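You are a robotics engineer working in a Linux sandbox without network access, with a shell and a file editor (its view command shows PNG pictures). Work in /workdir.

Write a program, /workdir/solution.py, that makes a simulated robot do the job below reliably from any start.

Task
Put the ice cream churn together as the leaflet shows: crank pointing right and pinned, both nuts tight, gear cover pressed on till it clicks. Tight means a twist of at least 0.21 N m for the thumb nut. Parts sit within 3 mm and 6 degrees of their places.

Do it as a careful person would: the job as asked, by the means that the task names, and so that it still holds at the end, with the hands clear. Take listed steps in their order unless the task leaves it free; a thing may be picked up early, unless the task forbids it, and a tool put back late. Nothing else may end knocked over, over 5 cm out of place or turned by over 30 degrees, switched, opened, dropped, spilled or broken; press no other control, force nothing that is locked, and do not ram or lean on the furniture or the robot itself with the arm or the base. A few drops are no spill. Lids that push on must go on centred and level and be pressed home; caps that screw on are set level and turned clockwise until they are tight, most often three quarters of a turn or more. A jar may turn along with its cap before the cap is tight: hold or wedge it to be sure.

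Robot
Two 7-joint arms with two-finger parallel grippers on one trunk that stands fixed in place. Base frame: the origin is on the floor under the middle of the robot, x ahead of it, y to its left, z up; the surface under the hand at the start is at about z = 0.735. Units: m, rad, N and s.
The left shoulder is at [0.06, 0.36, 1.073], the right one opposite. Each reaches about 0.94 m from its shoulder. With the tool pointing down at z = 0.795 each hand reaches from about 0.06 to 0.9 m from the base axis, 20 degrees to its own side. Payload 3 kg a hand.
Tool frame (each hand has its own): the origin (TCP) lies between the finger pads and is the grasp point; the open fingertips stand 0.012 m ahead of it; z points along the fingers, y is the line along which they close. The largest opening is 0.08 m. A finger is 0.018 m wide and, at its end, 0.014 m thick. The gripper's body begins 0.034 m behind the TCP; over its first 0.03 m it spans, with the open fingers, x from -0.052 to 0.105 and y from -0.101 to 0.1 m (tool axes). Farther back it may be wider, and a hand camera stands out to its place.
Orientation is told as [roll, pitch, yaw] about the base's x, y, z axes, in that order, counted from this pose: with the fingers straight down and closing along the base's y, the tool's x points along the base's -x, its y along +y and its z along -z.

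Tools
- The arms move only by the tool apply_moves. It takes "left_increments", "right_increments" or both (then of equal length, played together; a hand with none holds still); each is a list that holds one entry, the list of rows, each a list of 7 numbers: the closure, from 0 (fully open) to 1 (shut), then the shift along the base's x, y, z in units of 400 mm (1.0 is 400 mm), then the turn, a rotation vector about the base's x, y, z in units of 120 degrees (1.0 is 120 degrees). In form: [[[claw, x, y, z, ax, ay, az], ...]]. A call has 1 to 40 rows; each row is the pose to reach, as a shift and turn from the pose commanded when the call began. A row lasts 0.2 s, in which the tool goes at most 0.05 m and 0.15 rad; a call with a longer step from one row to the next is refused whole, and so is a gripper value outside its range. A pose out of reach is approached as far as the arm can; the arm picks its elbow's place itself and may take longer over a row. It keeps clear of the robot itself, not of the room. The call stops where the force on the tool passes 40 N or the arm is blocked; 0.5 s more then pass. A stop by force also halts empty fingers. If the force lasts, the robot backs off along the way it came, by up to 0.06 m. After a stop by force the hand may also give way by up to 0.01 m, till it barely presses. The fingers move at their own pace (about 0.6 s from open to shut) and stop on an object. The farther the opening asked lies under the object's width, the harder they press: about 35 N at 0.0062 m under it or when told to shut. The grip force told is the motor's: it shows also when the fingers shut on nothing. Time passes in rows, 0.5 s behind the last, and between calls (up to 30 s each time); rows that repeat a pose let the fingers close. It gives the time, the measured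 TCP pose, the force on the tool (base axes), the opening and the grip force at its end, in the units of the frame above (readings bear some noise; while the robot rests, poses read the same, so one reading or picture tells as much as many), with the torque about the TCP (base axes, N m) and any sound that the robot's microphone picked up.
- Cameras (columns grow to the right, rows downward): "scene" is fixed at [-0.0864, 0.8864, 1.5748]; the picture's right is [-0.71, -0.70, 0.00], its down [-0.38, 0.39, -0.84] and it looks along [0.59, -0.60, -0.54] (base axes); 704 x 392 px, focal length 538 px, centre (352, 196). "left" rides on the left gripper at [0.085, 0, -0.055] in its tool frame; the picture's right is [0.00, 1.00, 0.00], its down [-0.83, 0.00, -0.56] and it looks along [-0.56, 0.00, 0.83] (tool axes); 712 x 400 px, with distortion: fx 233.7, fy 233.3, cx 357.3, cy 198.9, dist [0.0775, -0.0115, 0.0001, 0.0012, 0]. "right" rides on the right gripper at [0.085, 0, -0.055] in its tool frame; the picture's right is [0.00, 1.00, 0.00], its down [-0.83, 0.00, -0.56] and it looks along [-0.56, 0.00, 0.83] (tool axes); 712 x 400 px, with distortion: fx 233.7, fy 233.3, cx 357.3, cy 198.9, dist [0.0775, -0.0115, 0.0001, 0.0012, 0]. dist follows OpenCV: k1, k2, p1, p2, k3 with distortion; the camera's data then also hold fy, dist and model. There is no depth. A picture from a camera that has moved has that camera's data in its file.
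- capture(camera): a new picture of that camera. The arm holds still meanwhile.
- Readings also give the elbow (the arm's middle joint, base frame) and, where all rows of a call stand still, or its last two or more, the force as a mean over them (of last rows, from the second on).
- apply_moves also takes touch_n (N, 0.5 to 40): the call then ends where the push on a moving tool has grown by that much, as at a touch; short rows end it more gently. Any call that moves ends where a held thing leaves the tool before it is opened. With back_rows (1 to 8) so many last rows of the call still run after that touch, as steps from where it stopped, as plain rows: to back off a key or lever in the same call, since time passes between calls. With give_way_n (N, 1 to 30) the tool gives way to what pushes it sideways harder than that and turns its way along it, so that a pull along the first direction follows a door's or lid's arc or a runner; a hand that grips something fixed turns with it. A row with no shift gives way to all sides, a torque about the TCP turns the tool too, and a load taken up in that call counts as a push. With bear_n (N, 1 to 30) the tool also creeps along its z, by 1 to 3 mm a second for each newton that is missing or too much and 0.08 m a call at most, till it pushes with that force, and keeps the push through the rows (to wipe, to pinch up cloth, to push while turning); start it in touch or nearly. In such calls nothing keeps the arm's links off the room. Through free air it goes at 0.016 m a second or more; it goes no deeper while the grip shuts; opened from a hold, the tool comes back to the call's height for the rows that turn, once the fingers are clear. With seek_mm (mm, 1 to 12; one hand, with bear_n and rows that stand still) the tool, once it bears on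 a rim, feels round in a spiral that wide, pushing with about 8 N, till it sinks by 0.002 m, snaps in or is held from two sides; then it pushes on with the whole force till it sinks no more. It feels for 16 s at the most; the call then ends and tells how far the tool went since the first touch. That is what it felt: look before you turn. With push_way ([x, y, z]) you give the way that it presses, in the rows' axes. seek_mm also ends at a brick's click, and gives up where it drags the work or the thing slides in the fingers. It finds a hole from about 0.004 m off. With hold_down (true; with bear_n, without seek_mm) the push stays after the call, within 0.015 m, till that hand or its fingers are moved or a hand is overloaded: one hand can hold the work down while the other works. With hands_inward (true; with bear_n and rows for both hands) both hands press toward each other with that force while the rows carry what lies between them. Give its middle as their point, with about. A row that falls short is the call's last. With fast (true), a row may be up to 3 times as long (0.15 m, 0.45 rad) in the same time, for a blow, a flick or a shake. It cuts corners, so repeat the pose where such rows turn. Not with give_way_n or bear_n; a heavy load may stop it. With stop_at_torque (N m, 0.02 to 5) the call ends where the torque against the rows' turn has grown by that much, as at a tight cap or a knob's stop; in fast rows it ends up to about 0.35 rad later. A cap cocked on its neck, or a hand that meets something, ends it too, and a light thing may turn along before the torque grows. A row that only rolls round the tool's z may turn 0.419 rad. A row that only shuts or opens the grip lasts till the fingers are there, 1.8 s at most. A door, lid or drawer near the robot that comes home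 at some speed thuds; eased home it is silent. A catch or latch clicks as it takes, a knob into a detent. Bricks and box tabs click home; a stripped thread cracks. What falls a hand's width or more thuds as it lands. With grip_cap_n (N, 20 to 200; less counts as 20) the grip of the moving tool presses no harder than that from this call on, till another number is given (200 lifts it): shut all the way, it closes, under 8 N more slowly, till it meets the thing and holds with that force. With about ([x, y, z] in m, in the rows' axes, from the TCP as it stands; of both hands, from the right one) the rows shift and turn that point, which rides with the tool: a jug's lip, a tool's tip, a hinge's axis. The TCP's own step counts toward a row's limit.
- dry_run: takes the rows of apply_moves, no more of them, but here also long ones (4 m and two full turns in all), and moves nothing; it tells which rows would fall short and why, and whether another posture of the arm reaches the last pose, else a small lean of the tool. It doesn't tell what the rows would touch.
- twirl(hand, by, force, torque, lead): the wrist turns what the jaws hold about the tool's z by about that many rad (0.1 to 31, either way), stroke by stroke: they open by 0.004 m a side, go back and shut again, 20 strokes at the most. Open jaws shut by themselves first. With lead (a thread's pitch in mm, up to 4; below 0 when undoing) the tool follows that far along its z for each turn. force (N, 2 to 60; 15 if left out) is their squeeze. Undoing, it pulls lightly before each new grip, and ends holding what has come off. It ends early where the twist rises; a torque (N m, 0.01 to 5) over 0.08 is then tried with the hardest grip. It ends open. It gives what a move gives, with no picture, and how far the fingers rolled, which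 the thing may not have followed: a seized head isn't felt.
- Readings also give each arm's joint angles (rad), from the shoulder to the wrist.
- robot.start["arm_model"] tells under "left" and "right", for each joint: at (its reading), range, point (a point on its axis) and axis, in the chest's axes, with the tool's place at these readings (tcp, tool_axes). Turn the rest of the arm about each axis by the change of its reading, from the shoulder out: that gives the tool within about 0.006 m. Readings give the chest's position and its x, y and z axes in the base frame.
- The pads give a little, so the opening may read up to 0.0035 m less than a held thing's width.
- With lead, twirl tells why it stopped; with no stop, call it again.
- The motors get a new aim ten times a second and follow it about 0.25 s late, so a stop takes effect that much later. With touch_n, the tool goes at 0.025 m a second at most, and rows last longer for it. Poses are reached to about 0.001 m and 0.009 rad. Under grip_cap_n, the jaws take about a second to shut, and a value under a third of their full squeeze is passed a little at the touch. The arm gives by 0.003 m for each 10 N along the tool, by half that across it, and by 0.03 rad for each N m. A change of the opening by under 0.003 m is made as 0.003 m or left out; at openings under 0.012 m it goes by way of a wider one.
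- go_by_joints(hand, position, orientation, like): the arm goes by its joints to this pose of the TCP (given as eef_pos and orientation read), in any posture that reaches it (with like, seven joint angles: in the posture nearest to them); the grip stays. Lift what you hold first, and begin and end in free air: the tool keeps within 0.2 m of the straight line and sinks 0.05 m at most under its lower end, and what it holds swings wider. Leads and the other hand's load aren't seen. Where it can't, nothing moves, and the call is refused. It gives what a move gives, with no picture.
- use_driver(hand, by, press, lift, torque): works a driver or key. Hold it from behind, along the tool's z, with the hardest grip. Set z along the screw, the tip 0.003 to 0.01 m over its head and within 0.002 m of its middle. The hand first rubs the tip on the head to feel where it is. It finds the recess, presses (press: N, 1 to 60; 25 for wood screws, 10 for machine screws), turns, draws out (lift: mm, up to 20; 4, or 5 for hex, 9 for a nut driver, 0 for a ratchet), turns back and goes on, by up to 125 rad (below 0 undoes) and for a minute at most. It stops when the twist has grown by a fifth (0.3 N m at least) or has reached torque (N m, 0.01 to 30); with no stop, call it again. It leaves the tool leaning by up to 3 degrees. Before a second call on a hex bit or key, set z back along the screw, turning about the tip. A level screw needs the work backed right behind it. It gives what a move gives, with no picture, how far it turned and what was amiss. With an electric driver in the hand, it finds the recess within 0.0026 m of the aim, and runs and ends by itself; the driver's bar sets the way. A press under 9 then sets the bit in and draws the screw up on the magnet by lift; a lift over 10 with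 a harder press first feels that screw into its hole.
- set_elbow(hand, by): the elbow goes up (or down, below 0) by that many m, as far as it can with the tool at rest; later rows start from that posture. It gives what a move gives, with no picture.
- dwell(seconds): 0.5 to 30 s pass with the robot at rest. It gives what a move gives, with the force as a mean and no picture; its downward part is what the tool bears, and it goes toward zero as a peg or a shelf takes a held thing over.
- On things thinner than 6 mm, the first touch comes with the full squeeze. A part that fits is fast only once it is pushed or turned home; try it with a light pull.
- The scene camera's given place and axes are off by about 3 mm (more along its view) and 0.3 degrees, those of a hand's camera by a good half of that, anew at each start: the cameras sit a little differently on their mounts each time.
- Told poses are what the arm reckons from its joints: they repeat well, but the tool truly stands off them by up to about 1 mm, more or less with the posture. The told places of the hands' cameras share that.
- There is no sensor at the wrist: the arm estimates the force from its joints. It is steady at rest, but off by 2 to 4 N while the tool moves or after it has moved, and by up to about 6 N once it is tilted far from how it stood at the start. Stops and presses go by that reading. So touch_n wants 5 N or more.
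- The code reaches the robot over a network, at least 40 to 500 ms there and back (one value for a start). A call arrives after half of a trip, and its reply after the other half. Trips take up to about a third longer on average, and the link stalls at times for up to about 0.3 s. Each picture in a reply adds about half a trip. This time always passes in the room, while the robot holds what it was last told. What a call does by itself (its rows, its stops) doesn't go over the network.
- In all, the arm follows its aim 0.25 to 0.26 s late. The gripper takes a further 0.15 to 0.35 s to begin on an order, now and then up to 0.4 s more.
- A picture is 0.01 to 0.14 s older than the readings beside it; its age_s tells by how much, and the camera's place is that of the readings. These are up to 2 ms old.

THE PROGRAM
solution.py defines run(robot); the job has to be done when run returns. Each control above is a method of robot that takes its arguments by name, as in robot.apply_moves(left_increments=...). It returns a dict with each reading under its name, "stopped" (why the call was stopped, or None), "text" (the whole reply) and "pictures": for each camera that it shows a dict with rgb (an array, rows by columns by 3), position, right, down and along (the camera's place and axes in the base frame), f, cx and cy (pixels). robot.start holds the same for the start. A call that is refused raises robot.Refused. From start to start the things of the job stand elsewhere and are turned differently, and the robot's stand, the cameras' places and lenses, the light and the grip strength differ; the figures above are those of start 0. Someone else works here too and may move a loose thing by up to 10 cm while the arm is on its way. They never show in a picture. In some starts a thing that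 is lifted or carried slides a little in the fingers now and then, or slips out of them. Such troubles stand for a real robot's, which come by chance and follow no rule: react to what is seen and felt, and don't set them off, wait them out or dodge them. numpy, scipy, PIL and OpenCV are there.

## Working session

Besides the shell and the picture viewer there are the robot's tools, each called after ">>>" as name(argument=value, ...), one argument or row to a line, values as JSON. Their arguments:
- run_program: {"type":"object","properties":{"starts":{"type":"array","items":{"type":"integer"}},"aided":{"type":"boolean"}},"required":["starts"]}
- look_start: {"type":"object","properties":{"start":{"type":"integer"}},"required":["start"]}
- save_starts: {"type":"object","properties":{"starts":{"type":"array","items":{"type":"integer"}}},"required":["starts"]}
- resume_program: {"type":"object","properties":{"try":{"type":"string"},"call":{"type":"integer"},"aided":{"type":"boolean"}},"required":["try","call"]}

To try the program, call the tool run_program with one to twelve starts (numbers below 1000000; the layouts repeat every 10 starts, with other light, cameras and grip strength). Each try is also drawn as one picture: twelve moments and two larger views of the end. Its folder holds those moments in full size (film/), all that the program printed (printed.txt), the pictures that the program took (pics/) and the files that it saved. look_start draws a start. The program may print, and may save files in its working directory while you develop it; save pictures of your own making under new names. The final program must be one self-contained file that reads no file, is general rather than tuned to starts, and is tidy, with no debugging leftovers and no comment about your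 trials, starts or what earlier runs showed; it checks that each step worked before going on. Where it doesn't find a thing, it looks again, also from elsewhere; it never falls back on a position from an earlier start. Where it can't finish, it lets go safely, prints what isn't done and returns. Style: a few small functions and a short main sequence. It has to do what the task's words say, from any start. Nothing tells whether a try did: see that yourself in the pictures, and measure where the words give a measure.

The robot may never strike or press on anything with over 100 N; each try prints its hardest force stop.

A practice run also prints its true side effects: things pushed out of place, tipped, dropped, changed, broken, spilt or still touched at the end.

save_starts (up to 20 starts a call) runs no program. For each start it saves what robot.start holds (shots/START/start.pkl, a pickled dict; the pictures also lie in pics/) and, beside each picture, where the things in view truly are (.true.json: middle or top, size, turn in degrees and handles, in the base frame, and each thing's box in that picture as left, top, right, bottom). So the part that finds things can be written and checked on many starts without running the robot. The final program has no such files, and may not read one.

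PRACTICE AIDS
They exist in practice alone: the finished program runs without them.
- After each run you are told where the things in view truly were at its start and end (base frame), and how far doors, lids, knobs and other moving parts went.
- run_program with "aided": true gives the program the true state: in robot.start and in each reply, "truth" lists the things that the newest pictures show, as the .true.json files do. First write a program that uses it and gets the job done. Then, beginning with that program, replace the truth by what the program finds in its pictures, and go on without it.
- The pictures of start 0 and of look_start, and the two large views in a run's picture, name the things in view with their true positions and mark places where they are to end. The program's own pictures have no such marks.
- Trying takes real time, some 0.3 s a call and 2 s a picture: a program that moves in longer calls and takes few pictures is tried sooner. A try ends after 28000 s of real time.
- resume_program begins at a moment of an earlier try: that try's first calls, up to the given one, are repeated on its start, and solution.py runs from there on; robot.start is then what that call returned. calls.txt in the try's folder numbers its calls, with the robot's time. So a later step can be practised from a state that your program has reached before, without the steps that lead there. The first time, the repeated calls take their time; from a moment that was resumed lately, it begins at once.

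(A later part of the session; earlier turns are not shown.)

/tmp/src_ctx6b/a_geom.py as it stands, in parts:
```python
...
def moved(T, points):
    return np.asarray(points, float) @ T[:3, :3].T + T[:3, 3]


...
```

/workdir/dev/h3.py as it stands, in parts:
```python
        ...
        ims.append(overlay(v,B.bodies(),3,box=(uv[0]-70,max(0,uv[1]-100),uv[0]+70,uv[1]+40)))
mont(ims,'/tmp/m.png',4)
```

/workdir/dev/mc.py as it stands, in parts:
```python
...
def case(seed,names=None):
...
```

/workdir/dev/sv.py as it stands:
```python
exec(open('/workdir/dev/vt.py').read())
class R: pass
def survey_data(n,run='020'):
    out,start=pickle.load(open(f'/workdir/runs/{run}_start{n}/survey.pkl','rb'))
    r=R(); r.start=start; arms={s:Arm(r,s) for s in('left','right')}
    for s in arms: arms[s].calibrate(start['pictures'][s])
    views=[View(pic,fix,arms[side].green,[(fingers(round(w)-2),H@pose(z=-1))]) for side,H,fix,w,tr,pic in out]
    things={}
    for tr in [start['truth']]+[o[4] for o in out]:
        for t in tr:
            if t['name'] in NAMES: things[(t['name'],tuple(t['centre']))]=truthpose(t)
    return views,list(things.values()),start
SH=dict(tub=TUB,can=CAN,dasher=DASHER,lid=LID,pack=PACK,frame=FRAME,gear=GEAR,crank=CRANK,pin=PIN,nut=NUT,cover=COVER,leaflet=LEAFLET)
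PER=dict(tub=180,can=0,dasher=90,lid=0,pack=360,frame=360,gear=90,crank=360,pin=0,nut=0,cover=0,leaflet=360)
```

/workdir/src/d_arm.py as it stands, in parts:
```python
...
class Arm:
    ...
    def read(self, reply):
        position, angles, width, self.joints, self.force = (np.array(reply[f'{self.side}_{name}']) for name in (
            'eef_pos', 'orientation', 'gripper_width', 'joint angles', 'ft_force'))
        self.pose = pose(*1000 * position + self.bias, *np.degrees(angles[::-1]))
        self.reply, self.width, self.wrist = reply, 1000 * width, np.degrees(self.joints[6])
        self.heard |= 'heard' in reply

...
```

```bash
cd /workdir; cat src/e_plan.py src/f_bench.py
```

```text
# ---------------------------------------------------------------- planning

PICK_GAP, PUT_GAP = 16, 6  # by how much the jaws stand wider than the part
DEPTHS = [(0, 3, 0), (0, 8, 0.2), (5, 8, 3), (-5, 8, 3)]  # the TCP's x and z from the pinch, and what that costs


@cache
def hand_points(width, gap, finger_room, hand_room):
    """Points round the hand and all that its fingers sweep, with that much room beside the fingers and round the rest."""
    tips = fingers(min(80, width + gap)).skin(2.5, finger_room)[0]
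    tips = tips[(np.abs(tips[:, 1]) > min(80, width + gap) / 2 + 4) & (tips[:, 2] > -12.1)]
    closed = fingers(width + 3).skin(2.5)[0]
    body, normals = HAND.skin(7, hand_room)
    return np.asfortranarray(np.vstack([tips, closed[closed[:, 2] < 10], body[normals[:, 2] < 0.5]]), np.float32)


@cache
def grips_on(part):
    """The hand's poses on a part that keep clear of it, at any lean and depth; their widths; their costs."""
    found = []
    for (pinch, width, cost), lean, flip, (x, z, more) in product(part.pinches, range(-180, 180, 6), (0, 180), DEPTHS):
        G = pinch @ pose(pitch=lean) @ pose(x, 0, z, flip)
        points = moved(G, hand_points(width, PICK_GAP, 0, 3))
        points = points[((points > part.shape.low - 1) & (points < part.shape.high + 1)).all(axis=1)]
        if not len(points) or part.shape.distance(points).min() > 0.5:
            found.append((G, width, cost + more))
    return [np.array(column) for column in zip(*found)]


class Relief:
    """The heights of things over the table, on a grid of 2 mm."""

    def __init__(self, bodies):
        self.top = np.full(700 * 900, TABLE + 0.5, np.float32)
        for shape, T in bodies:
            np.maximum.at(self.top, *self.cells(T, shape.cloud))

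    @staticmethod
    def cells(T, points):
        x, y, z = T[:3, :3].astype(np.float32) @ points.T + T[:3, 3:].astype(np.float32)
        return (x / 2).astype(np.int32) * 900 + (y / 2 + 450).astype(np.int32), z

    def clear(self, T, points):
        cells, heights = self.cells(T, points)
        return (heights >= self.top.take(cells, mode='clip')).all()

    def tallest(self, T, points):
        """The greatest height over or under the points."""
        return self.top.take(self.cells(T, points)[0], mode='clip').max() - TABLE

    def risk(self, H, width, gap):
        """What it costs to lower a hand to this pose: nothing with room to spare, infinite if it would hit."""
        poses = [H, above(H, 40)] if abs(H[2, 1]) > 0.1 else [H]
        for cost, rooms in ((np.inf, (0, 4)), (2, (2, 8)), (0.7, (4, 14))):
            if not all(self.clear(T, hand_points(width, gap, *rooms)) for T in poses):
                return cost
        return 0


@dataclass
class Plan:
    arm: Arm
    grip: np.ndarray  # the hand's pose on the part
    width: float      # between the fingers
    end: np.ndarray   # the part's pose where it goes
    final: bool       # whether that is its seat


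class Planner:
    """Chooses the arm and the grip for a part's next move."""

    def __init__(self, arms, part, obstacles):
        self.arms, self.part, self.relief = arms, part, Relief(obstacles)
        self.grips, self.widths, self.costs = grips_on(part)
        self.picks = self.stances(part.pose @ part.turns(), PICK_GAP)
        if self.relief.tallest(part.pose, part.shape.cloud) > 112:  # it would catch under the churn
            self.picks += np.inf

    def stances(self, places, gap):
        """The costs of holding the part at these poses, by place, arm and grip."""
        hands = places[:, None] @ self.grips
        costs = np.stack([arm.strain(hands) for arm in self.arms], 1) + self.costs / 2
        for place, grip in np.argwhere(np.isfinite(costs).any(axis=1)):
            costs[place, :, grip] += self.relief.risk(hands[place, grip], self.widths[grip], gap)
        return costs

    def best(self, ends, puts, finals):
        """The cheapest move to one of the ends, of which so many are the seat; None if there is none."""
        total = self.picks.min(axis=0) + puts.min(axis=0)
        arm, grip = np.unravel_index(total.argmin(), total.shape)
        if total[arm, grip] < np.inf:
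            turn, end = self.part.turns()[self.picks[:, arm, grip].argmin()], puts[:, arm, grip].argmin()
            return Plan(self.arms[arm], turn @ self.grips[grip], self.widths[grip], ends[end] @ inv(turn), end < finals)

    @cached_property
    def seats(self):
        home, out = (self.part.target(off) @ self.part.turns() for off in (0, np.linalg.norm(self.part.entry)))
        return home, np.maximum(self.stances(home, PUT_GAP), self.stances(out, PUT_GAP))

    def layovers(self, spots):
        """Poses in which the part can be let go at the spots, the costs of that, and of taking it up as it then lies."""
        places = [(T @ pose(yaw=yaw), cost) for T, cost in spots for yaw in range(0, 360, 30)]
        places, costs = (np.array(column) for column in zip(*places))
        ends, puts, picks, halo = [], [], {}, self.part.shape.skin(5, 8)[0]
        for (pitch, roll), tilt in [(rest, 0) for rest in self.part.rests] + [self.part.sway] * bool(self.part.sway):
            ends.append(places @ self.part.shape.resting(pitch + tilt, roll))
            stances = self.stances(ends[-1], PICK_GAP)
            stances[[self.relief.tallest(T, halo) > 1 for T in ends[-1]]] = np.inf
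            puts.append((stances + costs[:, None, None] + bool(pitch) + 2 * bool(tilt), picks.setdefault((pitch, roll), stances)))
        return np.concatenate(ends), *np.concatenate(puts, axis=1)

    def aside(self, spots):
        return self.best(*self.layovers(spots)[:2], 0) if spots else None

    def direct(self):
        return self.best(*self.seats, len(self.seats[0]))

    def roundabout(self, spots):
        """The first of up to four moves that take the part to its seat by way of the table."""
        if not spots or self.picks.min() == np.inf:
            return None
        (seats, mounts), (ends, puts, picks) = self.seats, self.layovers(spots)
        onward = mounts.min(axis=0)
        for _ in range(3):
            via = puts + 4 + (picks + onward).min(axis=(1, 2), keepdims=True)
            onward = np.minimum(onward, via.min(axis=0))
        return self.best(np.concatenate([seats, ends]), np.concatenate([mounts, via]), len(seats))


def crowding(obstacles, part, spots):
    """The room that a part has at each of the spots, and what it costs to have it there."""
    near = cKDTree(np.vstack([moved(T, shape.cloud[::5])[:, :2] for shape, T in obstacles]))
    rooms = near.query(spots)[0] - (part.shape.high - part.shape.low).max() / 2
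    return rooms, (90 - rooms).clip(0) / 25 + (np.abs(spots[:, 0] - 735) - 60).clip(0) / 75


def free_spots(obstacles, part):
    """A few places on the table with room round them, each with its cost."""
    spots, found = np.array(list(product(range(600, 851, 25), range(-400, 551, 25)))), []
    rooms, costs = crowding(obstacles, part, spots)
    costs += np.linalg.norm(spots - part.middle[:2], axis=1) / 300
    for i in np.argsort(costs):
        if rooms[i] > 15 and len(found) < 5 and all(np.linalg.norm(spots[i] - T[:2, 3]) > 80 for T, _ in found):
            found.append((pose(*spots[i], TABLE), costs[i]))
    return found


def open_ways(obstacles, part):
    """The shifts along the table that take a part past its neighbours, each with the cost of where it ends."""
    points = moved(part.pose, part.shape.cloud[::9])
    near = cKDTree(np.vstack([moved(T, shape.cloud) for shape, T in obstacles]))
    for heading, length in product(range(0, 360, 15), (35, 70)):
        shift = length * pose(yaw=heading)[:3, 0]
        touching = [np.isfinite(near.query(points + share * shift, distance_upper_bound=4)[0]).sum() for share in (0, 0.3, 0.6, 1)]
        if max(touching) == touching[0] and (points + shift)[:, 0].min() > NEAR + 25:
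            yield shift, crowding(obstacles, part, (part.middle + shift)[None, :2])[1][0]


def pushes(arms, obstacles, part):
    """Ways to push a part along the table with shut fingers: the cost, the arm, the hand's start and the shift."""
    relief, own, shut = Relief(obstacles), Relief([part.body]), hand_points(0, 0, 2, 8)
    middle, width = moved(part.pose, part.shape.cloud).mean(axis=0), part.shape.size
    for (shift, cost), yaw, lean in product(open_ways(obstacles, part), range(0, 360, 30), (0, -20, 20, -45, 45)):
        for aside in (0, -0.12, 0.12, -0.25, 0.25):
            H = pose(*(middle + aside * width * np.cross(UP, unit(shift)))[:2], 0, yaw, lean)
            H[2, 3] = TABLE + 2.5 - (shut @ H[2, :3]).min()
            steps = (pose(*-back * unit(shift)) @ H for back in range(0, 150, 5))
            start = next((T for T in steps if own.clear(T, shut)), H)
            path = np.array([pose(*share * shift) @ start for share in (0, 0.3, 0.7, 1.1)])
            if start is not H and not own.clear(path[1], shut) and all(relief.clear(T, shut) for T in path):
                for arm in arms:
                    yield cost + 4 * abs(aside) + apart(start, H)[0] / 50 + arm.strain(path).max() / 4, arm, start, shift


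# ---------------------------------------------------------------- what stands where

class Bench:
    def __init__(self):
        self.parts, self.leaflet, self.holder = churn(), Part('leaflet', LEAFLET), Part('holder', HOLDER, 0)
        self.tub, self.pin = self.parts[0], self.parts[-1]

    def bodies(self, *but):
        known = [p for p in [*self.parts, self.holder] if not (self.tub if p.mounted else p).lost]
        return [p.body for p in known if p not in but]

    def obstacles(self, *but):
        """What the hands keep clear of: the churn too while it is lost."""
        more = [self.leaflet] * (not self.leaflet.lost) + self.whole(self.tub) * self.tub.lost
        return self.bodies(*but) + [p.body for p in more if p.local is not None]

    def whole(self, part):
        """A part with all that is mounted on it."""
        return [part] + [p for p in self.parts if p.mounted and part is self.tub]

    def loose(self):
        return [p for p in self.parts if not p.base and not p.lost]

    def missing(self):
        return sorted((p for p in self.parts if p.lost), key=lambda p: -p.shape.size)

    def movable(self):
        """What may be set aside; the pin stays in its holder, as it can't stand alone."""
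        return [p for p in self.loose() if p is not self.tub and not (p is self.pin and p.pose[2, 2] > 0.9)]

    def prefer_upright(self, part):
        """Lets a like part that stands go first."""
        for twin in self.loose():
            if twin.shape is part.shape and twin.pose[2, 2] > part.pose[2, 2] + 0.1:
                part.local, part.figure, twin.local, twin.figure = twin.local, twin.figure, part.local, part.figure

    def bounds(self, part, rest, near):
        """The lowest and the highest x, y and yaw at which a part is looked for."""
        turn = {TUB: 100, LEAFLET: 45}.get(part.shape, 360)
        if part is self.pin and rest == UPRIGHT and not self.holder.lost:
            return [(*self.holder.pose[:2, 3] + off, 0) for off in (-2, 2)]
        if near is None:
            return (NEAR, RIGHT, -turn), (FAR, LEFT, turn)
        return (*near[:2] - 40, -turn), (*near[:2] + 40, turn)

    def find(self, part, views, near=None):
        """Searches the table, or the place round a point, for a part in the ways in which it may lie."""
        part.lost, found = True, []
        others, least = self.bodies(), 0.05 if part is self.tub else 0.25  # what is in the tub hides its colours
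        masks = [view.open_pixels(others) for view in views]

        def weigh(figure, place):
            part.pose, wide = figure.at(place), 1.5 + figure.radius / 25
            motion, quality = fit([p.body for p in self.whole(part)], views, pose(*place[:2], TABLE),
                                  (wide, wide, 0, 0, 0, 4), others)
            place = figure.place(motion @ part.pose)
            score = figure.score(place[None], views, masks)[0][0]
            if quality > 0.36 and score > least:
                found.append((quality + score, figure, place))

        for rest in {UPRIGHT, *part.rests * part.tumbled}:
            figure = Figure(part.shape, part.period, *rest)
            places = figure.search(views, masks, *self.bounds(part, rest, near))
            for place in places[figure.score(places, views, masks)[0] > least - 0.03]:
                weigh(figure, place)
        if found:
            _, figure, place = max(found, key=itemgetter(0))
            for turn in (-18, -9, 9, 18) * bool(figure.period):
                weigh(figure, place + (0, 0, turn))
            _, part.figure, place = max(found, key=itemgetter(0))
            part.pose, part.lost = part.figure.at(place), False
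            if part is self.pin and self.holder.lost:
                self.holder.pose, self.holder.lost = part.pose, False

    def check(self, view):
        """Marks the loose parts as lost that the view shows to be gone from their places; tells whether any are."""
        loose = self.loose()
        for part in loose:
            things = self.whole(part)
            others = self.bodies(*things)
            score, shown = part.figure.score(part.figure.place(part.pose)[None], [view], [view.open_pixels(others)])
            if shown > 0.4 and score < 0.15:
                if fit([p.body for p in things], [view], part.pose, (1, 1, 0, 0, 0, 0), others)[1] < 0.35:
                    part.lose()
        return any(part.lost for part in loose)

    def measure(self, part, views, spread):
        """Refines a part's pose, within a spread along and about the room's axes; tells how well its edges fit."""
        motion, quality = fit([part.body], views, pose(*part.middle), spread, self.bodies(part))
        part.pose = motion @ part.pose
        return quality

    def measure_lean(self, part, views):
        """Lets a part lean on something where the views show that to fit clearly better."""
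        flat, leaning = (fit([part.body], views, pose(*part.middle), spread, self.bodies(part))
                         for spread in ((1, 1, 0, 0, 0, 2), (2, 2, 3, 7, 7, 3)))
        part.pose = (leaning if leaning[1] > flat[1] + 0.1 else flat)[0] @ part.pose

    def measure_bore(self, gear, view):
        """Turns the gear by whole teeth till its square bore lies as the view shows."""
        top = gear.pose @ pose(z=26)
        gear.pose = max((gear.pose @ pose(yaw=22.5 * i) for i in (0, 1, -1, 2)),
                        key=lambda T: fit([(GEAR, T)], [view], top, (0.3, 0.3, 0, 0, 0, 1), within=7)[1])

    def measure_churn(self, view, part):
        """Refines where the tub and all that is on it stand, from the edges near a part's seat."""
        built, centre = self.whole(self.tub), pose(*part.target()[:3, 3])
        motion, quality = fit([p.body for p in built], [view], centre, (2, 2, 0.6, 0, 0, 1), self.bodies(*built),
                              max(60, 15 + part.shape.size))
        if quality < 0.3:
            self.tub.lose()
            raise Setback('the churn is not where it was')
        self.tub.pose = self.tub.figure.at(self.tub.figure.place(motion @ self.tub.pose))

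    def measure_held(self, part, view):
        """Follows a held part that has slid or swung a little between the fingers; tells how well its edges fit."""
        swing = min(1, part.shape.size / 120) ** 2 * np.array([1, 3.5, 2.5])  # small parts hardly swing
        still, slid = (fit([part.body], [view], part.base.pose, spread, self.bodies(part))
                       for spread in ((0.4, 0.2, 0.4, 0, 0.3, 0.3), (1.2, 0.4, 3, *swing)))
        motion, quality = slid if slid[1] > still[1] + 0.08 else still
        part.pose = motion @ part.pose
        return quality
```

```bash
cd /workdir; cat src/g_job.py; cat dev/mcl.py dev/mc.py
```

```text
# ---------------------------------------------------------------- the job

WORK_SPOT = pose(722, 80, TABLE)  # where both arms reach all over the tub
LOOKOUTS = [[pose(600, 400, 1000), pose(790, 280, 1000), pose(600, -60, 1000), pose(790, -200, 1000)],
            [pose(700, 520, 1000, -40), pose(780, 100, 1020, 40), pose(560, 200, 1000), pose(700, -380, 1000, 40),
             pose(780, -10, 1020, -40), pose(560, -220, 1000)]]
MISSES = [(0, 0, 0), (0, 0, 0), (1.3, 0, 1), (-1.3, 0, -1), (0, 1.3, 0), (0, -1.3, 0), *product((2, -2), (2, -2), [0])]
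THREAD, NUT_TRAVEL, NUT_TORQUE = 1.25, 7.5, 0.35


class Job:
    def __init__(self, robot):
        self.arms, self.bench = [Arm(robot, 'left'), Arm(robot, 'right')], Bench()
        self.taken_at = None

    # -------- moving and looking

    def travel(self, arm, goal):
        """Sends the other arm home, then goes over the goal; an empty arm whose elbow has swung out goes by its home."""
        for one in sorted(self.arms, key=lambda one: one is arm):
            twisted = one.opening > 0 and np.abs(one.joints[[0, 2]]).max() > 1.2
            if twisted or one is not arm and apart(one.aim, one.home)[0] > 5:
                self.cruise(one, one.home)
            if twisted:
                one.untwist()
        self.cruise(arm, goal)

    def cruise(self, arm, goal):
        """Rises, with its load, clear of all that stands, and goes over the goal."""
        parts = [p for p in self.bench.parts if p.local is not None]
        points = np.vstack([hand_points(80, 0, 0, 4)] + [moved(p.local, p.shape.cloud) for p in parts if p.base is arm])
        depth = -min((points @ H[2, :3]).min() for H in [arm.aim, *arm.path(goal)])
        tops = [moved(p.pose, p.shape.cloud)[:, 2].max() for p in parts if p.base is not arm]
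        height = max(tops + [TABLE + 150]) + 14 + depth
        if arm.aim[2, 3] < height:
            arm.rise(height - arm.aim[2, 3], 25)
        arm.go(pose(z=max(0, height - goal[2, 3])) @ goal, 35)

    def look(self, arm):
        """A picture that shows nothing to have moved."""
        view = arm.look()
        if self.bench.check(view):
            raise Setback('something has been moved')
        return view

    def close_views(self, point, height):
        """Pictures of a point from three sides, with the hand at that height or as near to it as there is room."""
        arm, relief, views = self.arms[int(point[1] < 50)], Relief(self.bench.obstacles()), []
        arm.opening = 80
        for turn in (-70, 0, 70):
            H = arm.drawn_in(pose(*point[:2], height, arm.bearing(pose(*point)) + turn - 20 * arm.sign) @ pose(-25))
            while relief.risk(pose(z=-15) @ H, 80, 0):
                H = pose(z=15) @ H
            self.travel(arm, H)
            arm.go(H, 15)
            views.append(arm.look())
        return views

    def seek(self, part):
        """Looks closely for a part near the place where it is thought to be."""
        part.lose()
        views = self.close_views(part.middle, TABLE + part.shape.high[2] + 55)
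        self.bench.find(part, views, part.middle)
        if not part.lost:
            self.bench.measure_lean(part, views)

    def survey(self):
        """Looks over the table, and again from elsewhere, till no part is lost."""
        bench, views = self.bench, []
        for lookouts in LOOKOUTS:
            for H in lookouts if bench.missing() else ():
                arm = self.arms[int(H[1, 3] < 50)]
                arm.opening = 80
                self.travel(arm, H)
                views.append(arm.look())
                bench.check(views[-1])
            missing = bench.missing()
            for part in missing + [bench.leaflet] * bench.leaflet.lost:
                bench.find(part, views)
            for part in missing:
                if part.tumbled and not part.lost and part is not bench.tub:
                    self.seek(part)

    # -------- taking and putting

    def approach(self, arm, part, grip):
        """Brings the open fingers round the part, measuring it on the way."""
        planned, H, turn = part.pose, part.pose @ grip, 2 * bool(part.figure.period)
        self.travel(arm, arm.drawn_in(pose(*H[:2, 3], TABLE + 200, yaw_of(H))))
        views = [self.look(arm)]
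        self.bench.measure(part, views, (2, 2, 0, 0, 0, turn))
        self.cruise(arm, above(part.pose @ grip, 40))
        arm.go(above(part.pose @ grip, 40), 15)
        views.append(self.look(arm))
        if self.bench.measure(part, views, (1, 1, 0, 0, 0, turn)) < 0.35:
            part.lose()
        if part.shape is GEAR and part.figure.period < 360:
            self.bench.measure_bore(part, views[-1])
        if part.lost or np.any(np.array(apart(planned, part.pose)) > (6, 10)):
            raise Setback(f'the {part.name} is not where it was')
        arm.go(above(part.pose @ grip, 22), 9)
        arm.lower(part.pose @ grip)

    def take(self, part, plan):
        arm = plan.arm
        arm.opening = min(80, plan.width + PICK_GAP)
        self.approach(arm, part, plan.grip)
        arm.set_jaws(0)
        if abs(arm.width - plan.width) > 3:
            part.lose()
            raise Setback(f'the {part.name} is not in the grip')
        self.taken_at = arm.aim
        part.hand_to(arm)
        part.local[1, 3] -= (part.local @ plan.grip)[1, 3]  # the closing fingers have centred it
        arm.rise(25, 6)

    def hover(self, part, place):
        """Brings the held part to a pose; gives a picture from there, which tells how it now lies in the hand."""
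        arm = part.base
        arm.go(place @ inv(part.local), 15)
        view = arm.look()
        self.must_hold(part)
        if self.bench.measure_held(part, view) < 0.27:
            raise Setback(f'the {part.name} has swung in the fingers')
        return view

    @staticmethod
    def must_hold(part):
        if part.base.width < 3:
            raise Setback(f'the {part.name} has slipped')

    @staticmethod
    def let_go(part, base):
        arm = part.base
        arm.move(arm.pose, 4)
        part.hand_to(base)
        arm.set_jaws(arm.width + PUT_GAP)
        arm.go(above(arm.aim, 30), 8)

    def put_down(self, part, H):
        """Lowers the hand toward a pose till the part that it holds stands on the table, and looks how it lies then."""
        arm = part.base
        self.travel(arm, H)
        self.must_hold(part)
        arm.go(pose(z=20 + part.shape.size / 4) @ H, 15)
        for _ in range(3):
            if arm.pose[2, 3] > H[2, 3] + 4:
                arm.move(pose(z=-6) @ H, 2.5, touch_n=6)
        self.let_go(part, None)
        self.seek(part)

    def shove(self, part, obstacles):
        """Pushes a part that can't be taken up along the table, to where there is more room or reach."""
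        cost, arm, start, shift = min(pushes(self.arms, obstacles, part), key=itemgetter(0), default=[np.inf] * 4)
        part.lose()
        if cost == np.inf:
            raise Setback(f'no way to get at the {part.name}')
        arm.opening = 3
        self.travel(arm, start)
        arm.go(pose(z=30) @ start, 15)
        arm.lower(start)
        arm.move(pose(*1.1 * shift) @ start, 4, touch_n=12)
        arm.move(pose(*-8 * unit(shift) + 2 * UP) @ arm.pose, 4)
        arm.rise(30, 8)
        part.pose = pose(*shift) @ part.pose
        self.seek(part)

    def set_aside(self, part, *taken):
        """Moves a part to a free spot that is clear of the (shape, pose) pairs too."""
        obstacles = self.bench.obstacles(part)
        plan = Planner(self.arms, part, obstacles).aside(free_spots([*obstacles, *taken], part))
        if not plan:
            return self.shove(part, obstacles)
        self.take(part, plan)
        self.put_down(part, plan.end @ plan.grip)

    def next_move(self, part, *without):
        planner = Planner(self.arms, part, self.bench.obstacles(part, *without))
        return planner.direct() or planner.roundabout(free_spots(self.bench.obstacles(part), part))

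    def make_room(self, part):
        """Sets aside a neighbour that keeps the hand from a part, or else shoves the part."""
        near = sorted(set(self.bench.movable()) - {part}, key=lambda p: np.linalg.norm(p.middle - part.middle))
        for neighbour in near[:3]:
            if self.next_move(part, neighbour):
                return self.set_aside(neighbour)
        self.shove(part, self.bench.obstacles(part))

    # -------- the steps

    def fetch(self, tub):
        """Slides the tub to where it is worked on, after clearing its way; tells whether it is there."""
        if apart(tub.pose, WORK_SPOT)[0] < 12:
            return True
        way = [pose(*p, yaw_of(tub.pose)) for p in np.linspace(tub.pose[:3, 3], WORK_SPOT[:3, 3], 5)]
        for part in self.bench.movable():
            points = moved(part.pose, part.shape.cloud)[:, :2]
            if min(np.linalg.norm(points - T[:2, 3], axis=1).min() for T in way[1:]) < 116:
                return self.set_aside(part, *[(TUB, T) for T in way])
        self.pull(tub)

    def pull(self, tub):
        """Slides the tub by its rim, gripped where the pull also turns it square."""
        relief, options = Relief(self.bench.obstacles()), []
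        shift, turn = WORK_SPOT[:2, 3] - tub.pose[:2, 3], np.radians(-yaw_of(tub.pose))
        for arm, angle, flip in product(self.arms, range(0, 360, 5), (90, -90)):
            grip = pose(yaw=angle) @ pose(82, 0, 108, flip)
            lever = (tub.pose @ grip)[:2, 3] - tub.pose[:2, 3]
            miss = abs(lever[0] * shift[1] - lever[1] * shift[0] - 60 ** 2 * turn) - 0.2 * lever @ shift
            cost = arm.strain(tub.pose @ grip) + arm.strain(WORK_SPOT @ grip)
            options.append((miss / 200 + cost + relief.risk(tub.pose @ grip, 14, PICK_GAP), arm, grip))
        _, arm, grip = min(options, key=lambda option: option[0])
        arm.opening = 30
        self.approach(arm, tub, grip)
        tub.lose()
        arm.set_jaws(0)
        arm.go(WORK_SPOT @ grip, 6)
        arm.set_jaws(30)
        arm.rise(70, 12)

    def mount(self, part):
        """Makes one move that brings a part nearer to its seat; tells whether it sits there."""
        if part.lost:
            return self.inspect(part, self.close_views(part.target()[:3, 3], TABLE + 220))
        self.bench.prefer_upright(part)
        plan = self.next_move(part)
        if not plan:
            return self.make_room(part)
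        turn = inv(part.target()) @ plan.end
        self.take(part, plan)
        if not plan.final:
            return self.put_down(part, plan.end @ plan.grip)
        self.insert(part, turn)
        self.let_go(part, part.parent)
        return self.inspect(part, [plan.arm.look()])

    def insert(self, part, turn):
        """Brings the held part gently to its seat; where it catches, it looks and aims anew."""
        arm, depth = part.base, np.linalg.norm(part.entry)
        self.travel(arm, part.target(depth) @ turn @ inv(part.local))
        for x, y, yaw in MISSES:
            self.bench.measure_churn(self.hover(part, pose(z=22) @ part.target(depth) @ turn), part)
            miss = pose(0, x, y) if part.entry[0] else pose(x, y, 0, 180 * yaw / part.shape.size)
            grip, arm.heard = miss @ turn @ inv(part.local), False
            arm.go(part.target(depth + 3) @ grip, 4)
            arm.move(part.target(-4) @ grip, 1 + depth / 70, touch_n=6)
            if self.push_home(part):
                return
            arm.go(part.target(depth + 3) @ grip, 3)
        self.bench.tub.lose()
        raise Setback(f'the {part.name} does not go in')

    def push_home(self, part):
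        """Pushes lightly and gives way sideways while the part gets on; tells whether it is home."""
        arm, way, short = part.base, (part.target() - part.target(1))[:3, 3], np.inf
        while part.short() < short - 1 and short > 1:
            short = part.short()
            self.must_hold(part)
            arm.bear(way, 8, give_way_n=1.5)
        if part.shape is not COVER or part.short() > part.catch:
            return part.short() < part.catch and apart(part.pose, part.target())[0] < part.catch + 5
        for force in (20, 32):
            if not arm.heard:
                arm.bear(way, force)
        return arm.heard

    def inspect(self, part, views):
        """Makes sure by pictures that the part sits on its seat."""
        least = 0.45 if part.lost else 0.3
        part.settle()
        if self.bench.measure(part, views, (0.7, 0.7, 0, 0, 0, 1.5 * bool(part.period))) < least:
            part.lose()
            raise Setback(f'the {part.name} is not on its seat')
        return True

    def tighten(self, nut):
        """Runs the nut down its stud, till a picture shows it down and the twist has risen or the hardest grip slips."""
        hands = pose(*nut.pose[:3, 3] + 17 * UP) @ nut.turns()
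        arm = min(self.arms, key=lambda arm: arm.strain(hands).min())
        H, down = hands[arm.strain(hands).argmin()], nut.seat[2, 3] - NUT_TRAVEL
        arm.opening, stop, seen_down = 43, '', 0
        self.travel(arm, H)
        for _ in range(9):
            arm.go(pose(z=30) @ H, 8)
            view = arm.look()
            self.bench.measure_churn(view, nut)
            if self.bench.measure(nut, [view], (0.2, 0.2, 3, 0, 0, 0)) < 0.3:
                nut.lose()
                break
            seen_down = seen_down + 1 if nut.local[2, 3] < down + 1.5 else 0
            if seen_down > (0 if 'twist' in stop else 2):
                return True
            arm.lower(pose(*nut.pose[:3, 3] + 17 * UP, yaw_of(H)))
            stop = arm.twirl(by=31, lead=THREAD, torque=NUT_TORQUE)
            run = THREAD * abs(arm.reply['fingers rolled']) / 2 / np.pi
            nut.local = pose(*nut.seat[:2, 3], max(down, nut.local[2, 3] - run))
            arm.rise(30, 8)
        raise Setback('the nut does not go down')

    def advance(self, part):
        """Does the next thing that a part needs; tells whether it is done."""
        if part is self.bench.tub:
            return self.fetch(part)
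        return (part.mounted or self.mount(part)) and (part.shape is not NUT or self.tighten(part))

    # -------- setbacks

    def recover(self):
        """Empties the hands: what is still held goes back to where it was taken, what has slipped is lost."""
        for part in self.bench.parts:
            if part.base in self.arms and part.base.width > 3:
                with suppress(Setback):
                    self.put_down(part, self.taken_at)
            if part.base in self.arms:
                part.lose()
        for arm in self.arms:
            if arm.opening == 0:
                arm.set_jaws(arm.width + 10)

    def achieve(self, part):
        """Works on a part till it is done; tells whether it is."""
        for _ in range(16):
            try:
                self.survey()
                if self.bench.tub.lost:
                    raise Setback('the tub is nowhere to be seen')
                if self.advance(part):
                    return True
            except Setback as setback:
                print(f'{part.name}: {setback}')
                self.recover()
        return False

    def park(self):
        for arm in self.arms:
            with suppress(Setback):
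                self.cruise(arm, arm.home)


def run(robot):
    job = Job(robot)
    parts = job.bench.parts
    for i, part in enumerate(parts):
        if not job.achieve(part):
            print('Not done:', ', '.join(p.name for p in parts[i:]))
            break
    job.park()
import sys; ARGS=sys.argv[1:]; sys.argv=['x']
exec(open('/workdir/dev/mc.py').read().rsplit("if __name__",1)[0])
# random landings after a slip, ideal execution: python3 dev/mc.py seed0 seed1 [names]
exec(open('/workdir/dev/p1.py').read().split("if __name__")[0])
from copy import deepcopy
BASE={}
def fresh(n):
    if n not in BASE:
        job=bench_of(n); BASE[n]=(job,[p.local for p in job.bench.parts])
    job,Ts=BASE[n]
    for p,T in zip(job.bench.parts,Ts): p.base,p.local,p.lost,p.figure=None,T,False,Figure(p.shape,p.period,0,0)
    return job
def lie(p,T):
    rest=min(p.rests,key=lambda r:np.linalg.norm(pose(pitch=r[0],roll=r[1])[2,:3]-(T[2,:3] if p.period else np.array([-np.hypot(*T[2,:2]),0,T[2,2]]))))
    p.figure=F=Figure(p.shape,p.period,*rest)
    ax=T[:3,2]; yaw=F.place(T)[2] if p.period or abs(ax[2])>0.99 else np.degrees(np.arctan2(ax[1],ax[0]))
    p.base=None; p.local=F.at([*moved(T,p.shape.middle)[:2],yaw])
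def case(seed,names=None):
    rng=np.random.default_rng(seed); job=fresh(40+seed%10); B=job.bench
    k=rng.choice([i for i,p in enumerate(B.parts) if i and (not names or p.name in names)]); p=B.parts[k]
    for q in B.parts[1:k]: q.lost=True; q.settle()
    others=B.obstacles(p); start=p.middle[:2]; rest=p.rests[rng.integers(len(p.rests))] if p is not B.pin else SIDE
    F=Figure(p.shape,p.period,*rest); along=rng.uniform(0,1)*(rng.random()<0.3)
    for _ in range(300):
        xy=start+along*(WORK_SPOT[:2,3]-start)+rng.normal(size=2)*rng.choice([20,50]); T=F.at([*xy,rng.uniform(0,360)]); pts=moved(T,p.shape.cloud[::3])
        if xy[0]>540 and np.linalg.norm(xy-WORK_SPOT[:2,3])>90 and all(s.distance(moved(inv(U),pts)).min()>0.5 for s,U in others): break
        along*=0.98
    p.local,p.figure=T,F
    return job,p,'%d %s %s (%.0f %.0f %.0f) tub %.0f'%(seed,p.name,rest,*F.place(T),np.linalg.norm(xy-WORK_SPOT[:2,3]))
def play(job,p,limit=8):
    out=[]
    def take(part,plan): out.append('%s%s %.0f/%.0f>%.0f/%.0f t%.0f'%('' if part is p else '['+part.name+']',plan.arm.side[0],*nums(part.pose@plan.grip)[4:],*nums(plan.end@plan.grip)[4:],tilt(plan.end))); job.plan=plan; return plan
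    job.take=take; job.put_down=lambda part,*a:lie(part,job.plan.end); job.insert=lambda *a:0; job.let_go=lambda *a:0; job.inspect=lambda *a:True
    def shove(part,obstacles):
        t=time.time(); cost, arm, start, shift = min(pushes(job.arms, obstacles, part), key=itemgetter(0), default=[np.inf] * 4)
        if cost==np.inf: raise Setback('no push')
        out.append('SHOVE %s %s lean %.0f back %.0f (%.0fs)'%('' if part is p else part.name,shift[:2].round(),nums(start)[4],np.linalg.norm(start[:2,3]-part.middle[:2]),time.time()-t)); part.local=pose(*shift)@part.local
    job.shove=shove
    for a in job.arms: a.look=lambda:0
    for _ in range(limit):
        try:
            if job.mount(p): return out,True
        except Setback as e: return out+[str(e)],False
    return out+['LOOP'],False
if __name__=='__main__':
    for seed in range(int(sys.argv[1]),int(sys.argv[2])) if sys.argv[1]!='-' else map(int,sys.argv[2].split(',')):
        t=time.time(); job,p,txt=case(seed,sys.argv[3] if len(sys.argv)>3 else None); out,ok=play(job,p)
        print('ok  ' if ok else 'FAIL',txt,'|',', '.join(out),'%.0fs'%(time.time()-t),flush=True)
```

```bash
cd /workdir; export OMP_NUM_THREADS=1 OPENBLAS_NUM_THREADS=1; cat dev/p1.py | head -40; cat dev/aid.py; cat dev/mk.sh dev/res.sh; (time python3 dev/mc.py - 107,5,15 > /tmp/a.txt 2>&1 &) ; time python3 dev/mc.py - 1,104,12; sleep 20; cat /tmp/a.txt
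```

```text
# offline planner test on the saved survey layouts, with parts tipped
exec(open('/workdir/dev/sv.py').read())
import sys,warnings; warnings.filterwarnings('ignore')
def bench_of(n):
    views,things,start=survey_data(n); r=R(); r.start=start; job=Job(r); B=job.bench; things=list(things)
    for p in B.parts+[B.leaflet]:
        i=next(i for i,t in enumerate(things) if t[0]==p.name); p.local,p.lost=things.pop(i)[1],False
    B.holder.local,B.holder.lost=B.pin.local,False; B.tub.local=WORK_SPOT
    for p in B.parts:
        if p.name=='nut' and np.linalg.norm(p.local[:2,3]-WORK_SPOT[:2,3])<130: p.local=pose(600,300,735)
    return job
def tilt(T): return np.degrees(np.arccos(np.clip(T[2,2],-1,1)))
def route(job,p):
    out=[]
    for _ in range(5):
        t=time.time(); plan=job.next_move(p)
        if not plan: return out+['NONE %.0fs'%(time.time()-t)]
        a,b=nums(p.pose@plan.grip),nums(plan.end@plan.grip)
        out.append('%s %.0f>%.0f t%.0f %.0fs'%(plan.arm.side[0],a[4],b[4],tilt(plan.end),time.time()-t))
        if plan.final: return out
        rest=min(p.rests,key=lambda r:np.linalg.norm(pose(pitch=r[0],roll=r[1])[2,:3]-plan.end[2,:3])); F=Figure(p.shape,p.period,*rest); p.local=F.at([*moved(plan.end,p.shape.middle)[:2],F.place(plan.end)[2]])
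    return out+['LOOP']
if __name__=='__main__':
  for n in map(int,sys.argv[2:]):
    job=bench_of(n); rng=np.random.default_rng(n)
    for p in job.bench.parts[1:]:
        T0=p.local; res=[]
        for rest in ([UPRIGHT] if sys.argv[1]=='up' else [r for r in p.rests if r!=UPRIGHT]):
            p.local=T0 if rest==UPRIGHT else Figure(p.shape,p.period,*rest).at([*T0[:2,3]+[0,-25*(p.name=='pin')],rng.uniform(0,360)])
            res.append((rest,route(job,p)))
        print(n,p.name,*(res if sys.argv[1]!='up' else res[0][1]),flush=True); p.lost=True; p.settle()


# ---- dev logging (never in the final file)
import pickle, time, traceback, warnings
warnings.filterwarnings('ignore')
np.set_printoptions(precision=1, suppress=True, linewidth=220)
NAMES={'churn tub':'tub','cream can':'can','churn dasher':'dasher','can lid':'lid','freezer pack':'pack','gear frame':'frame','drive gear':'gear','churn crank':'crank','crank pin':'pin','thumb nut':'nut','gear cover':'cover'}
LOG=open('log.txt','w',buffering=1); LAST={}; G={}
def L(*a): print('#%d'%(G['robot']._n-1+BASE),*a,file=LOG)
BASE=0
def nums(T): return np.r_[T[:3,3],Rotation.from_matrix(T[:3,:3]).as_euler('xyz',degrees=True)[::-1]]
def f(v): return '('+' '.join('%.1f'%x for x in v)+')'
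def tilt(T): return np.degrees(np.arccos(np.clip(T[2,2],-1,1)))
def vs(part):
    ts=[t for t in LAST.get('truth',[]) if NAMES.get(t['name'])==part.name]
    if not ts: return ''
    c=part.middle; t=min(ts,key=lambda t:np.linalg.norm(np.array(t['centre'])*1000-c))
    return 'true-est %s yaw %.0f tilt %s/%.0f'%(f(np.array(t['centre'])*1000-c),wrap(t['yaw']+90-yaw_of(part.pose),part.period) if part.period and t['tilt']<30 else 0,t['tilt'],tilt(part.pose))
def hook(cls,name,after=None,before=None):
    old=getattr(cls,name)
    def new(s,*a,**k):
        b=before(s,*a,**k) if before else None
        r=old(s,*a,**k)
        if after: after(s,r,b,*a,**k)
        return r
    setattr(cls,name,new)
def _read(s,r,b,reply):
    G['robot']=s.robot
    x={k:reply[k] for k in reply if k not in ('text','truth','pictures','stopped','t','arm_model','taken') and not k.startswith(('left_','right_','chest','stop')) and 'joints allow' not in k}
    if x or reply.get('stopped'): L('   ',s.side[0],f(nums(s.pose)),'F',f(reply[s.side+'_ft_force']),'w%.1f'%s.width,(reply.get('stopped') or '').split('): ')[-1].replace('the force on the tool changed by as much as was asked','TOUCH;').split(';')[0][:45],x or '')
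hook(Arm,'read',_read)
def look(s):
    r=s.robot.capture(camera=s.side); LAST.clear(); LAST.update(r); a=s.aim; s.locate(r['pictures'][s.side]); d=s.pose[:3,3]-a[:3,3]
    if np.linalg.norm(d)>2.5: L('  OFFSET',f(d))
    v=View(r['pictures'][s.side], s.fix, s.green, [(fingers(round(s.width) - 2), s.pose @ pose(z=-1))])
    G.setdefault('views',[]).append((G['robot']._n-1+BASE,s.side,s.pose,s.fix,s.green,s.width,r.get('truth'),[(p.name,p.pose if p.local is not None else None,p.lost,type(p.base).__name__) for p in G['job'].bench.parts]))
    return v
Arm.look=look
pre=lambda s,p,*a,**k: p.pose if p.local is not None else None
hook(Bench,'find',lambda s,r,b,p,v,near=None:L('find',p.name,'wide' if near is None else 'near','LOST' if p.lost else f(p.middle)+' yaw %.0f tilt %.0f '%(yaw_of(p.pose),tilt(p.pose))+(vs(p) if near is not None or p.name=='tub' else '')) if p.lost or b is not None else 0,pre)
hook(Bench,'measure',lambda s,r,b,p,v,sp:L('  meas',p.name,'q%.2f'%r,'d',f(nums(inv(b)@p.pose)[:4]),vs(p)),pre)
hook(Bench,'measure_lean',lambda s,r,b,p,v:L('  LEAN',p.name,f(nums(inv(b)@p.pose)),vs(p)) if abs(tilt(b)-tilt(p.pose))+abs(b[2,3]-p.pose[2,3])>0.01 else 0,pre)
hook(Bench,'measure_held',lambda s,r,b,p,v:L('  held',p.name,'q%.2f'%r,'d',f(nums(inv(p.base.pose)@p.pose@inv(b)@p.base.pose)),vs(p)),pre)
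hook(Bench,'measure_churn',lambda s,r,b,*a:L('  churn d',f(nums(inv(b)@s.tub.pose)[[0,1,3]]),vs(s.tub).split(' tilt')[0]),lambda s,*a:s.tub.pose)
hook(Bench,'check',lambda s,r,b,v:L('CHECK lost',[p.name for p in s.parts if p.lost]) if r else 0)
hook(Job,'take',lambda s,r,b,p,plan:L('  took w%.1f'%plan.arm.width),lambda s,p,plan:L('take',p.name,plan.arm.side,f(nums(p.pose@plan.grip)),'->',f(nums(plan.end@plan.grip)),'cpu %.0f'%time.process_time()))
hook(Job,'put_down',None,lambda s,p,T:L('PUT DOWN',p.name,f(T[:3,3]),'tilt %.0f'%tilt(T)))
hook(Job,'insert',lambda s,r,b,p,t:L('  in',p.name,f(nums(inv(p.target()@t)@p.pose))))
hook(Arm,'bear',lambda s,r,b,w,n,**k:L('  BEAR',n,'moved',f(s.pose[:3,3]-b[:3,3])) if np.linalg.norm(s.pose[:3,3]-b[:3,3])>1.5 else 0,lambda s,*a,**k:s.pose)
hook(Arm,'untwist',None,lambda s:L('UNTWIST',s.side,f(s.joints)))
def _rec(s):
    m=traceback.format_exc().strip().split('\n')[-1].split('Setback: ')[-1][:110]; L('RECOVER',m); k=(G.get('part'),m); G[k]=G.get(k,0)+1
    if G[k]>=G.get('limit',4): pickle.dump(G.get('views'),open('views.pkl','wb')); raise SystemExit('dev stop: '+m)
hook(Job,'recover',None,_rec)
def save(job,part):
    G['job']=job; B=job.bench; things=B.parts+[B.leaflet,B.holder]; n=G['robot']._n-1+BASE
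    tip=lambda p:next((t for t in [(0,0),*p.rests] if p.figure is Figure(p.shape,p.period,*t)),None) if p.figure else None
    pickle.dump((n,B.parts.index(part),[(p.local,p.mounted,p.lost,tip(p),p.tumbled) for p in things],[(a.fix,a.aim,a.opening,a.green,a.bias) for a in job.arms]),open(f'state_{n}.pkl','wb'))
    pickle.dump(G.get('views'),open('views.pkl','wb'))
def start(job,part): G['part']=part; G['job']=job; L('=====',part.name,'t=%.0f'%max(a.reply['t'] for a in job.arms),'cpu %.0f'%time.process_time())
hook(Job,'achieve',None,start)
hook(Job,'survey',lambda s,r,b:save(s,G['part']),lambda s:save(s,G['part']))
hook(Job,'park',lambda s,r,b:pickle.dump(G.get('views'),open('views.pkl','wb')))
def restore(robot,STATE):
    global BASE
    cal=Arm.calibrate; Arm.calibrate=lambda s,p:0
    class Q: start=dict(robot.start,pictures={'left':0,'right':0}); _n=1
    G['robot']=Q; job=Job(Q); Arm.calibrate=cal; B=job.bench
    BASE,i,ps,ar=pickle.loads(STATE); G['job']=job; G['robot']=robot; BASE+=1-robot._n; G['part']=B.parts[i]
    for p,(T,m,lost,tip,tu) in zip(B.parts+[B.leaflet,B.holder],ps): p.local,p.base,p.lost,p.figure,p.tumbled=T,p.parent if m else None,lost,tip and Figure(p.shape,p.period,*tip),tu
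    for a,(fx,aim,o,g,bias) in zip(job.arms,ar): a.robot,a.fix,a.aim,a.pose,a.opening,a.green,a.bias=robot,fx,aim,aim,o,g,bias
    return job,i
def go_on(robot,STATE,last=99):
    job,i=restore(robot,STATE)
    for part in job.bench.parts[i:last]:
        if not job.achieve(part): print('Not done',part.name); break
    job.park()
#!/bin/bash
cd /workdir; cat src/*.py dev/aid.py - > solution.py
#!/bin/bash
# res.sh STATEFILE < run code
cd /workdir; (python3 dev/st.py $1; cat -) | dev/mk.sh
FAIL 1 frame (0, 0) (853 -91 102) tub 216 | SHOVE  [-9. 34.] lean -20 back 66 (1s), no push 14s
FAIL 104 gear (180, 0) (717 -31 -95) tub 111 | no push 11s
FAIL 12 nut (90, 0) (739 204 -18) tub 126 | no push 14s
real	0m41.086s
user	0m38.537s
sys	0m0.773s
```

```bash
cd /workdir; sleep 30; cat /tmp/a.txt; for r in runs/038*; do echo $r; ls $r | head -3; grep -c . $r/log.txt; grep -E "RECOVER|PUT DOWN|=====" $r/log.txt | cut -c1-140; done
```

```text
runs/038_start18
calls.txt
film
film.png
76
#0 ===== tub t=0 cpu 1
#34 PUT DOWN nut (600.0 200.0 735.0) tilt 0
#35 RECOVER stopped in row 6 (left hand): the held thing left the tool; the commanded pose is now the measured one
#68 PUT DOWN nut (600.0 200.0 735.0) tilt 0
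#110 ===== can t=257 cpu 107
#120 RECOVER stopped in row 5 (left hand): the held thing left the tool; the commanded pose is now the measured one
#120 PUT DOWN can (844.2 280.1 735.0) tilt 0
#169 ===== dasher t=371 cpu 124
#191 ===== lid t=414 cpu 132
#213 ===== pack t=448 cpu 134
#224 RECOVER stopped in row 3 (left hand): the held thing left the tool; the commanded pose is now the measured one
#247 RECOVER the pack is in the way
#247 RECOVER the pack is in the way
#247 RECOVER the pack is in the way
#247 RECOVER the pack is in the way
runs/038_start6
calls.txt
film
film.png
157
#0 ===== tub t=0 cpu 1
#31 ===== can t=87 cpu 51
#55 ===== dasher t=143 cpu 56
#77 ===== lid t=191 cpu 63
#98 ===== pack t=231 cpu 66
#120 ===== pack t=277 cpu 71
#143 ===== frame t=326 cpu 76
#167 ===== nut t=376 cpu 81
#214 ===== nut t=739 cpu 90
#253 ===== gear t=976 cpu 98
#258 RECOVER the gear is not where it was
#279 ===== cover t=1027 cpu 108
#300 ===== crank t=1073 cpu 115
#321 ===== pin t=1114 cpu 118
runs/038_start7
calls.txt
film
film.png
188
#0 ===== tub t=0 cpu 1
#20 RECOVER stopped in row 5 (left hand): the held thing left the tool; the commanded pose is now the measured one
#53 PUT DOWN nut (600.0 225.0 735.0) tilt 0
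#95 ===== can t=221 cpu 100
#117 ===== dasher t=271 cpu 104
#139 ===== lid t=318 cpu 112
#160 ===== pack t=356 cpu 114
#182 ===== pack t=398 cpu 119
#205 ===== frame t=444 cpu 124
#218 RECOVER stopped in row 4 (right hand): the held thing left the tool; the commanded pose is now the measured one
#262 ===== nut t=552 cpu 139
#304 ===== nut t=834 cpu 147
#344 ===== gear t=1069 cpu 155
#364 ===== cover t=1106 cpu 162
#384 ===== crank t=1146 cpu 169
#395 RECOVER stopped in row 5 (right hand): the held thing left the tool; the commanded pose is now the measured one
#441 RECOVER the crank is not on its seat
#477 RECOVER the crank is not on its seat
#511 RECOVER the crank is not on its seat
#544 RECOVER the crank is not on its seat
runs/038_start9
calls.txt
film
film.png
172
#0 ===== tub t=0 cpu 1
#20 PUT DOWN nut (600.0 225.0 735.0) tilt 0
#62 ===== can t=140 cpu 75
#84 ===== dasher t=189 cpu 78
#106 ===== lid t=234 cpu 86
#127 ===== pack t=272 cpu 89
#149 ===== pack t=314 cpu 94
#172 ===== frame t=360 cpu 99
#195 ===== nut t=406 cpu 104
#243 ===== nut t=692 cpu 113
#288 ===== gear t=1027 cpu 121
#293 RECOVER the gear is not where it was
#314 ===== cover t=1074 cpu 131
#336 ===== crank t=1118 cpu 139
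#360 ===== pin t=1159 cpu 142
```

```bash
sleep 45; cat /tmp/a.txt; cd /workdir; cat dev/slips.py | head -30; python3 dev/slips.py 2>/dev/null | tail -40
```

```text
FAIL 107 dasher (-45, 90) (901 387 150) tub 355 | [pack]l 0/0>0/0 t0, [pack]l 0/0>0/0 t0, [pack]l 0/0>0/0 t0, [pack]l 0/0>0/0 t0, [pack]l 0/0>0/0 t0, [pack]l 0/0>0/0 t0, [pack]l 0/0>0/0 t0, [pack]l 0/0>0/0 t0, LOOP 113s
import glob,re,numpy as np
for d in sorted(glob.glob('/workdir/runs/*')):
    try: L=open(d+'/log.txt').read().split('\n')
    except: continue
    take=None
    for i,l in enumerate(L):
        m=re.search(r'take (\w+) \w+ \(([^)]*)\)',l)
        if m: take=(m.group(1),np.array(m.group(2).split(),float))
        if 'left the tool' in l and 'RECOVER' not in l and take:
            p=np.array(re.search(r'\(([^)]*)\)',l).group(1).split(),float); w=re.search(r' w(\S+)',l).group(1)
            nxt=next((x for x in L[i:] if re.search('find %s (near|wide \()'%take[0],x)),''); m=re.search(r'\(([^)]*)\) yaw (\S+) tilt (\S+)',nxt)
            land=np.array(m.group(1).split(),float) if m else None
            print(d[-12:].lstrip('s/n'),take[0],'up %.0f side %.0f w%s'%(p[2]-take[1][2],np.linalg.norm(p[:2]-take[1][:2]),w),'heard' in l, 'moved %.0f tilt %s'%(np.linalg.norm(land[:2]-p[:2]),m.group(3)) if m else '?')
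025_start1 dasher up 164 side 1 w0.0 True ?
025_start1 pack up 25 side 0 w0.0 False ?
025_start3 nut up 164 side 114 w0.0 True ?
025_start3 pack up 24 side 1 w0.0 False ?
025_start3 nut up 98 side 1 w0.0 False ?
025_start3 crank up 134 side 1 w0.0 False ?
025_start5 lid up 25 side 1 w0.0 False ?
025_start5 gear up 167 side 217 w0.0 True ?
025_start5 crank up 167 side 2 w0.0 True ?
033_start3 nut up 26 side 0 w0.0 False moved 1 tilt 0
033_start5 nut up 120 side 1 w0.0 False moved 1 tilt 0
038_start18 nut up 165 side 1 w0.0 True moved 5 tilt 0
038_start18 can up 25 side 0 w25.9 False moved 2 tilt 0
038_start18 pack up 91 side 0 w0.0 False moved 47 tilt 90
038_start7 nut up 25 side 1 w0.0 False moved 1 tilt 0
038_start7 frame up 103 side 1 w0.0 False moved 5 tilt 0
038_start7 crank up 123 side 1 w0.0 False moved 92 tilt 0
```

```bash
cd /workdir; export OMP_NUM_THREADS=1 OPENBLAS_NUM_THREADS=1; cat /tmp/a.txt; cat > dev/map.py <<'EOF'
# draws MC cases from above: python3 dev/map.py seed...
exec(open('/workdir/dev/mcl.py').read())
def draw(job,p,txt):
    im=np.full((600,1000,3),255,np.uint8)
    for q in job.bench.parts+[job.bench.holder,job.bench.leaflet]:
        pts=moved(q.pose,q.shape.cloud); c=(0,0,255) if q is p else (90,90,90)
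        u=(600-pts[:,1]).astype(int).clip(0,999); v=(1100-pts[:,0]).astype(int).clip(0,599); im[v,u]=c; im[(v+1).clip(0,599),u]=c
    cv2.putText(im,txt,(5,20),0,0.7,(0,0,0),2); return im
if __name__=='__main__':
    ims=[draw(*case(int(s))) for s in ARGS]
    while len(ims)%2: ims.append(ims[0]*0)
    cv2.imwrite('/tmp/m.png',cv2.resize(np.vstack([np.hstack(ims[i:i+2]) for i in range(0,len(ims),2)]),None,fx=0.7,fy=0.7,interpolation=cv2.INTER_AREA))
EOF
python3 dev/map.py 107 1 6 104 12 15
```

```text
FAIL 107 dasher (-45, 90) (901 387 150) tub 355 | [pack]l 0/0>0/0 t0, [pack]l 0/0>0/0 t0, [pack]l 0/0>0/0 t0, [pack]l 0/0>0/0 t0, [pack]l 0/0>0/0 t0, [pack]l 0/0>0/0 t0, [pack]l 0/0>0/0 t0, [pack]l 0/0>0/0 t0, LOOP 113s
```

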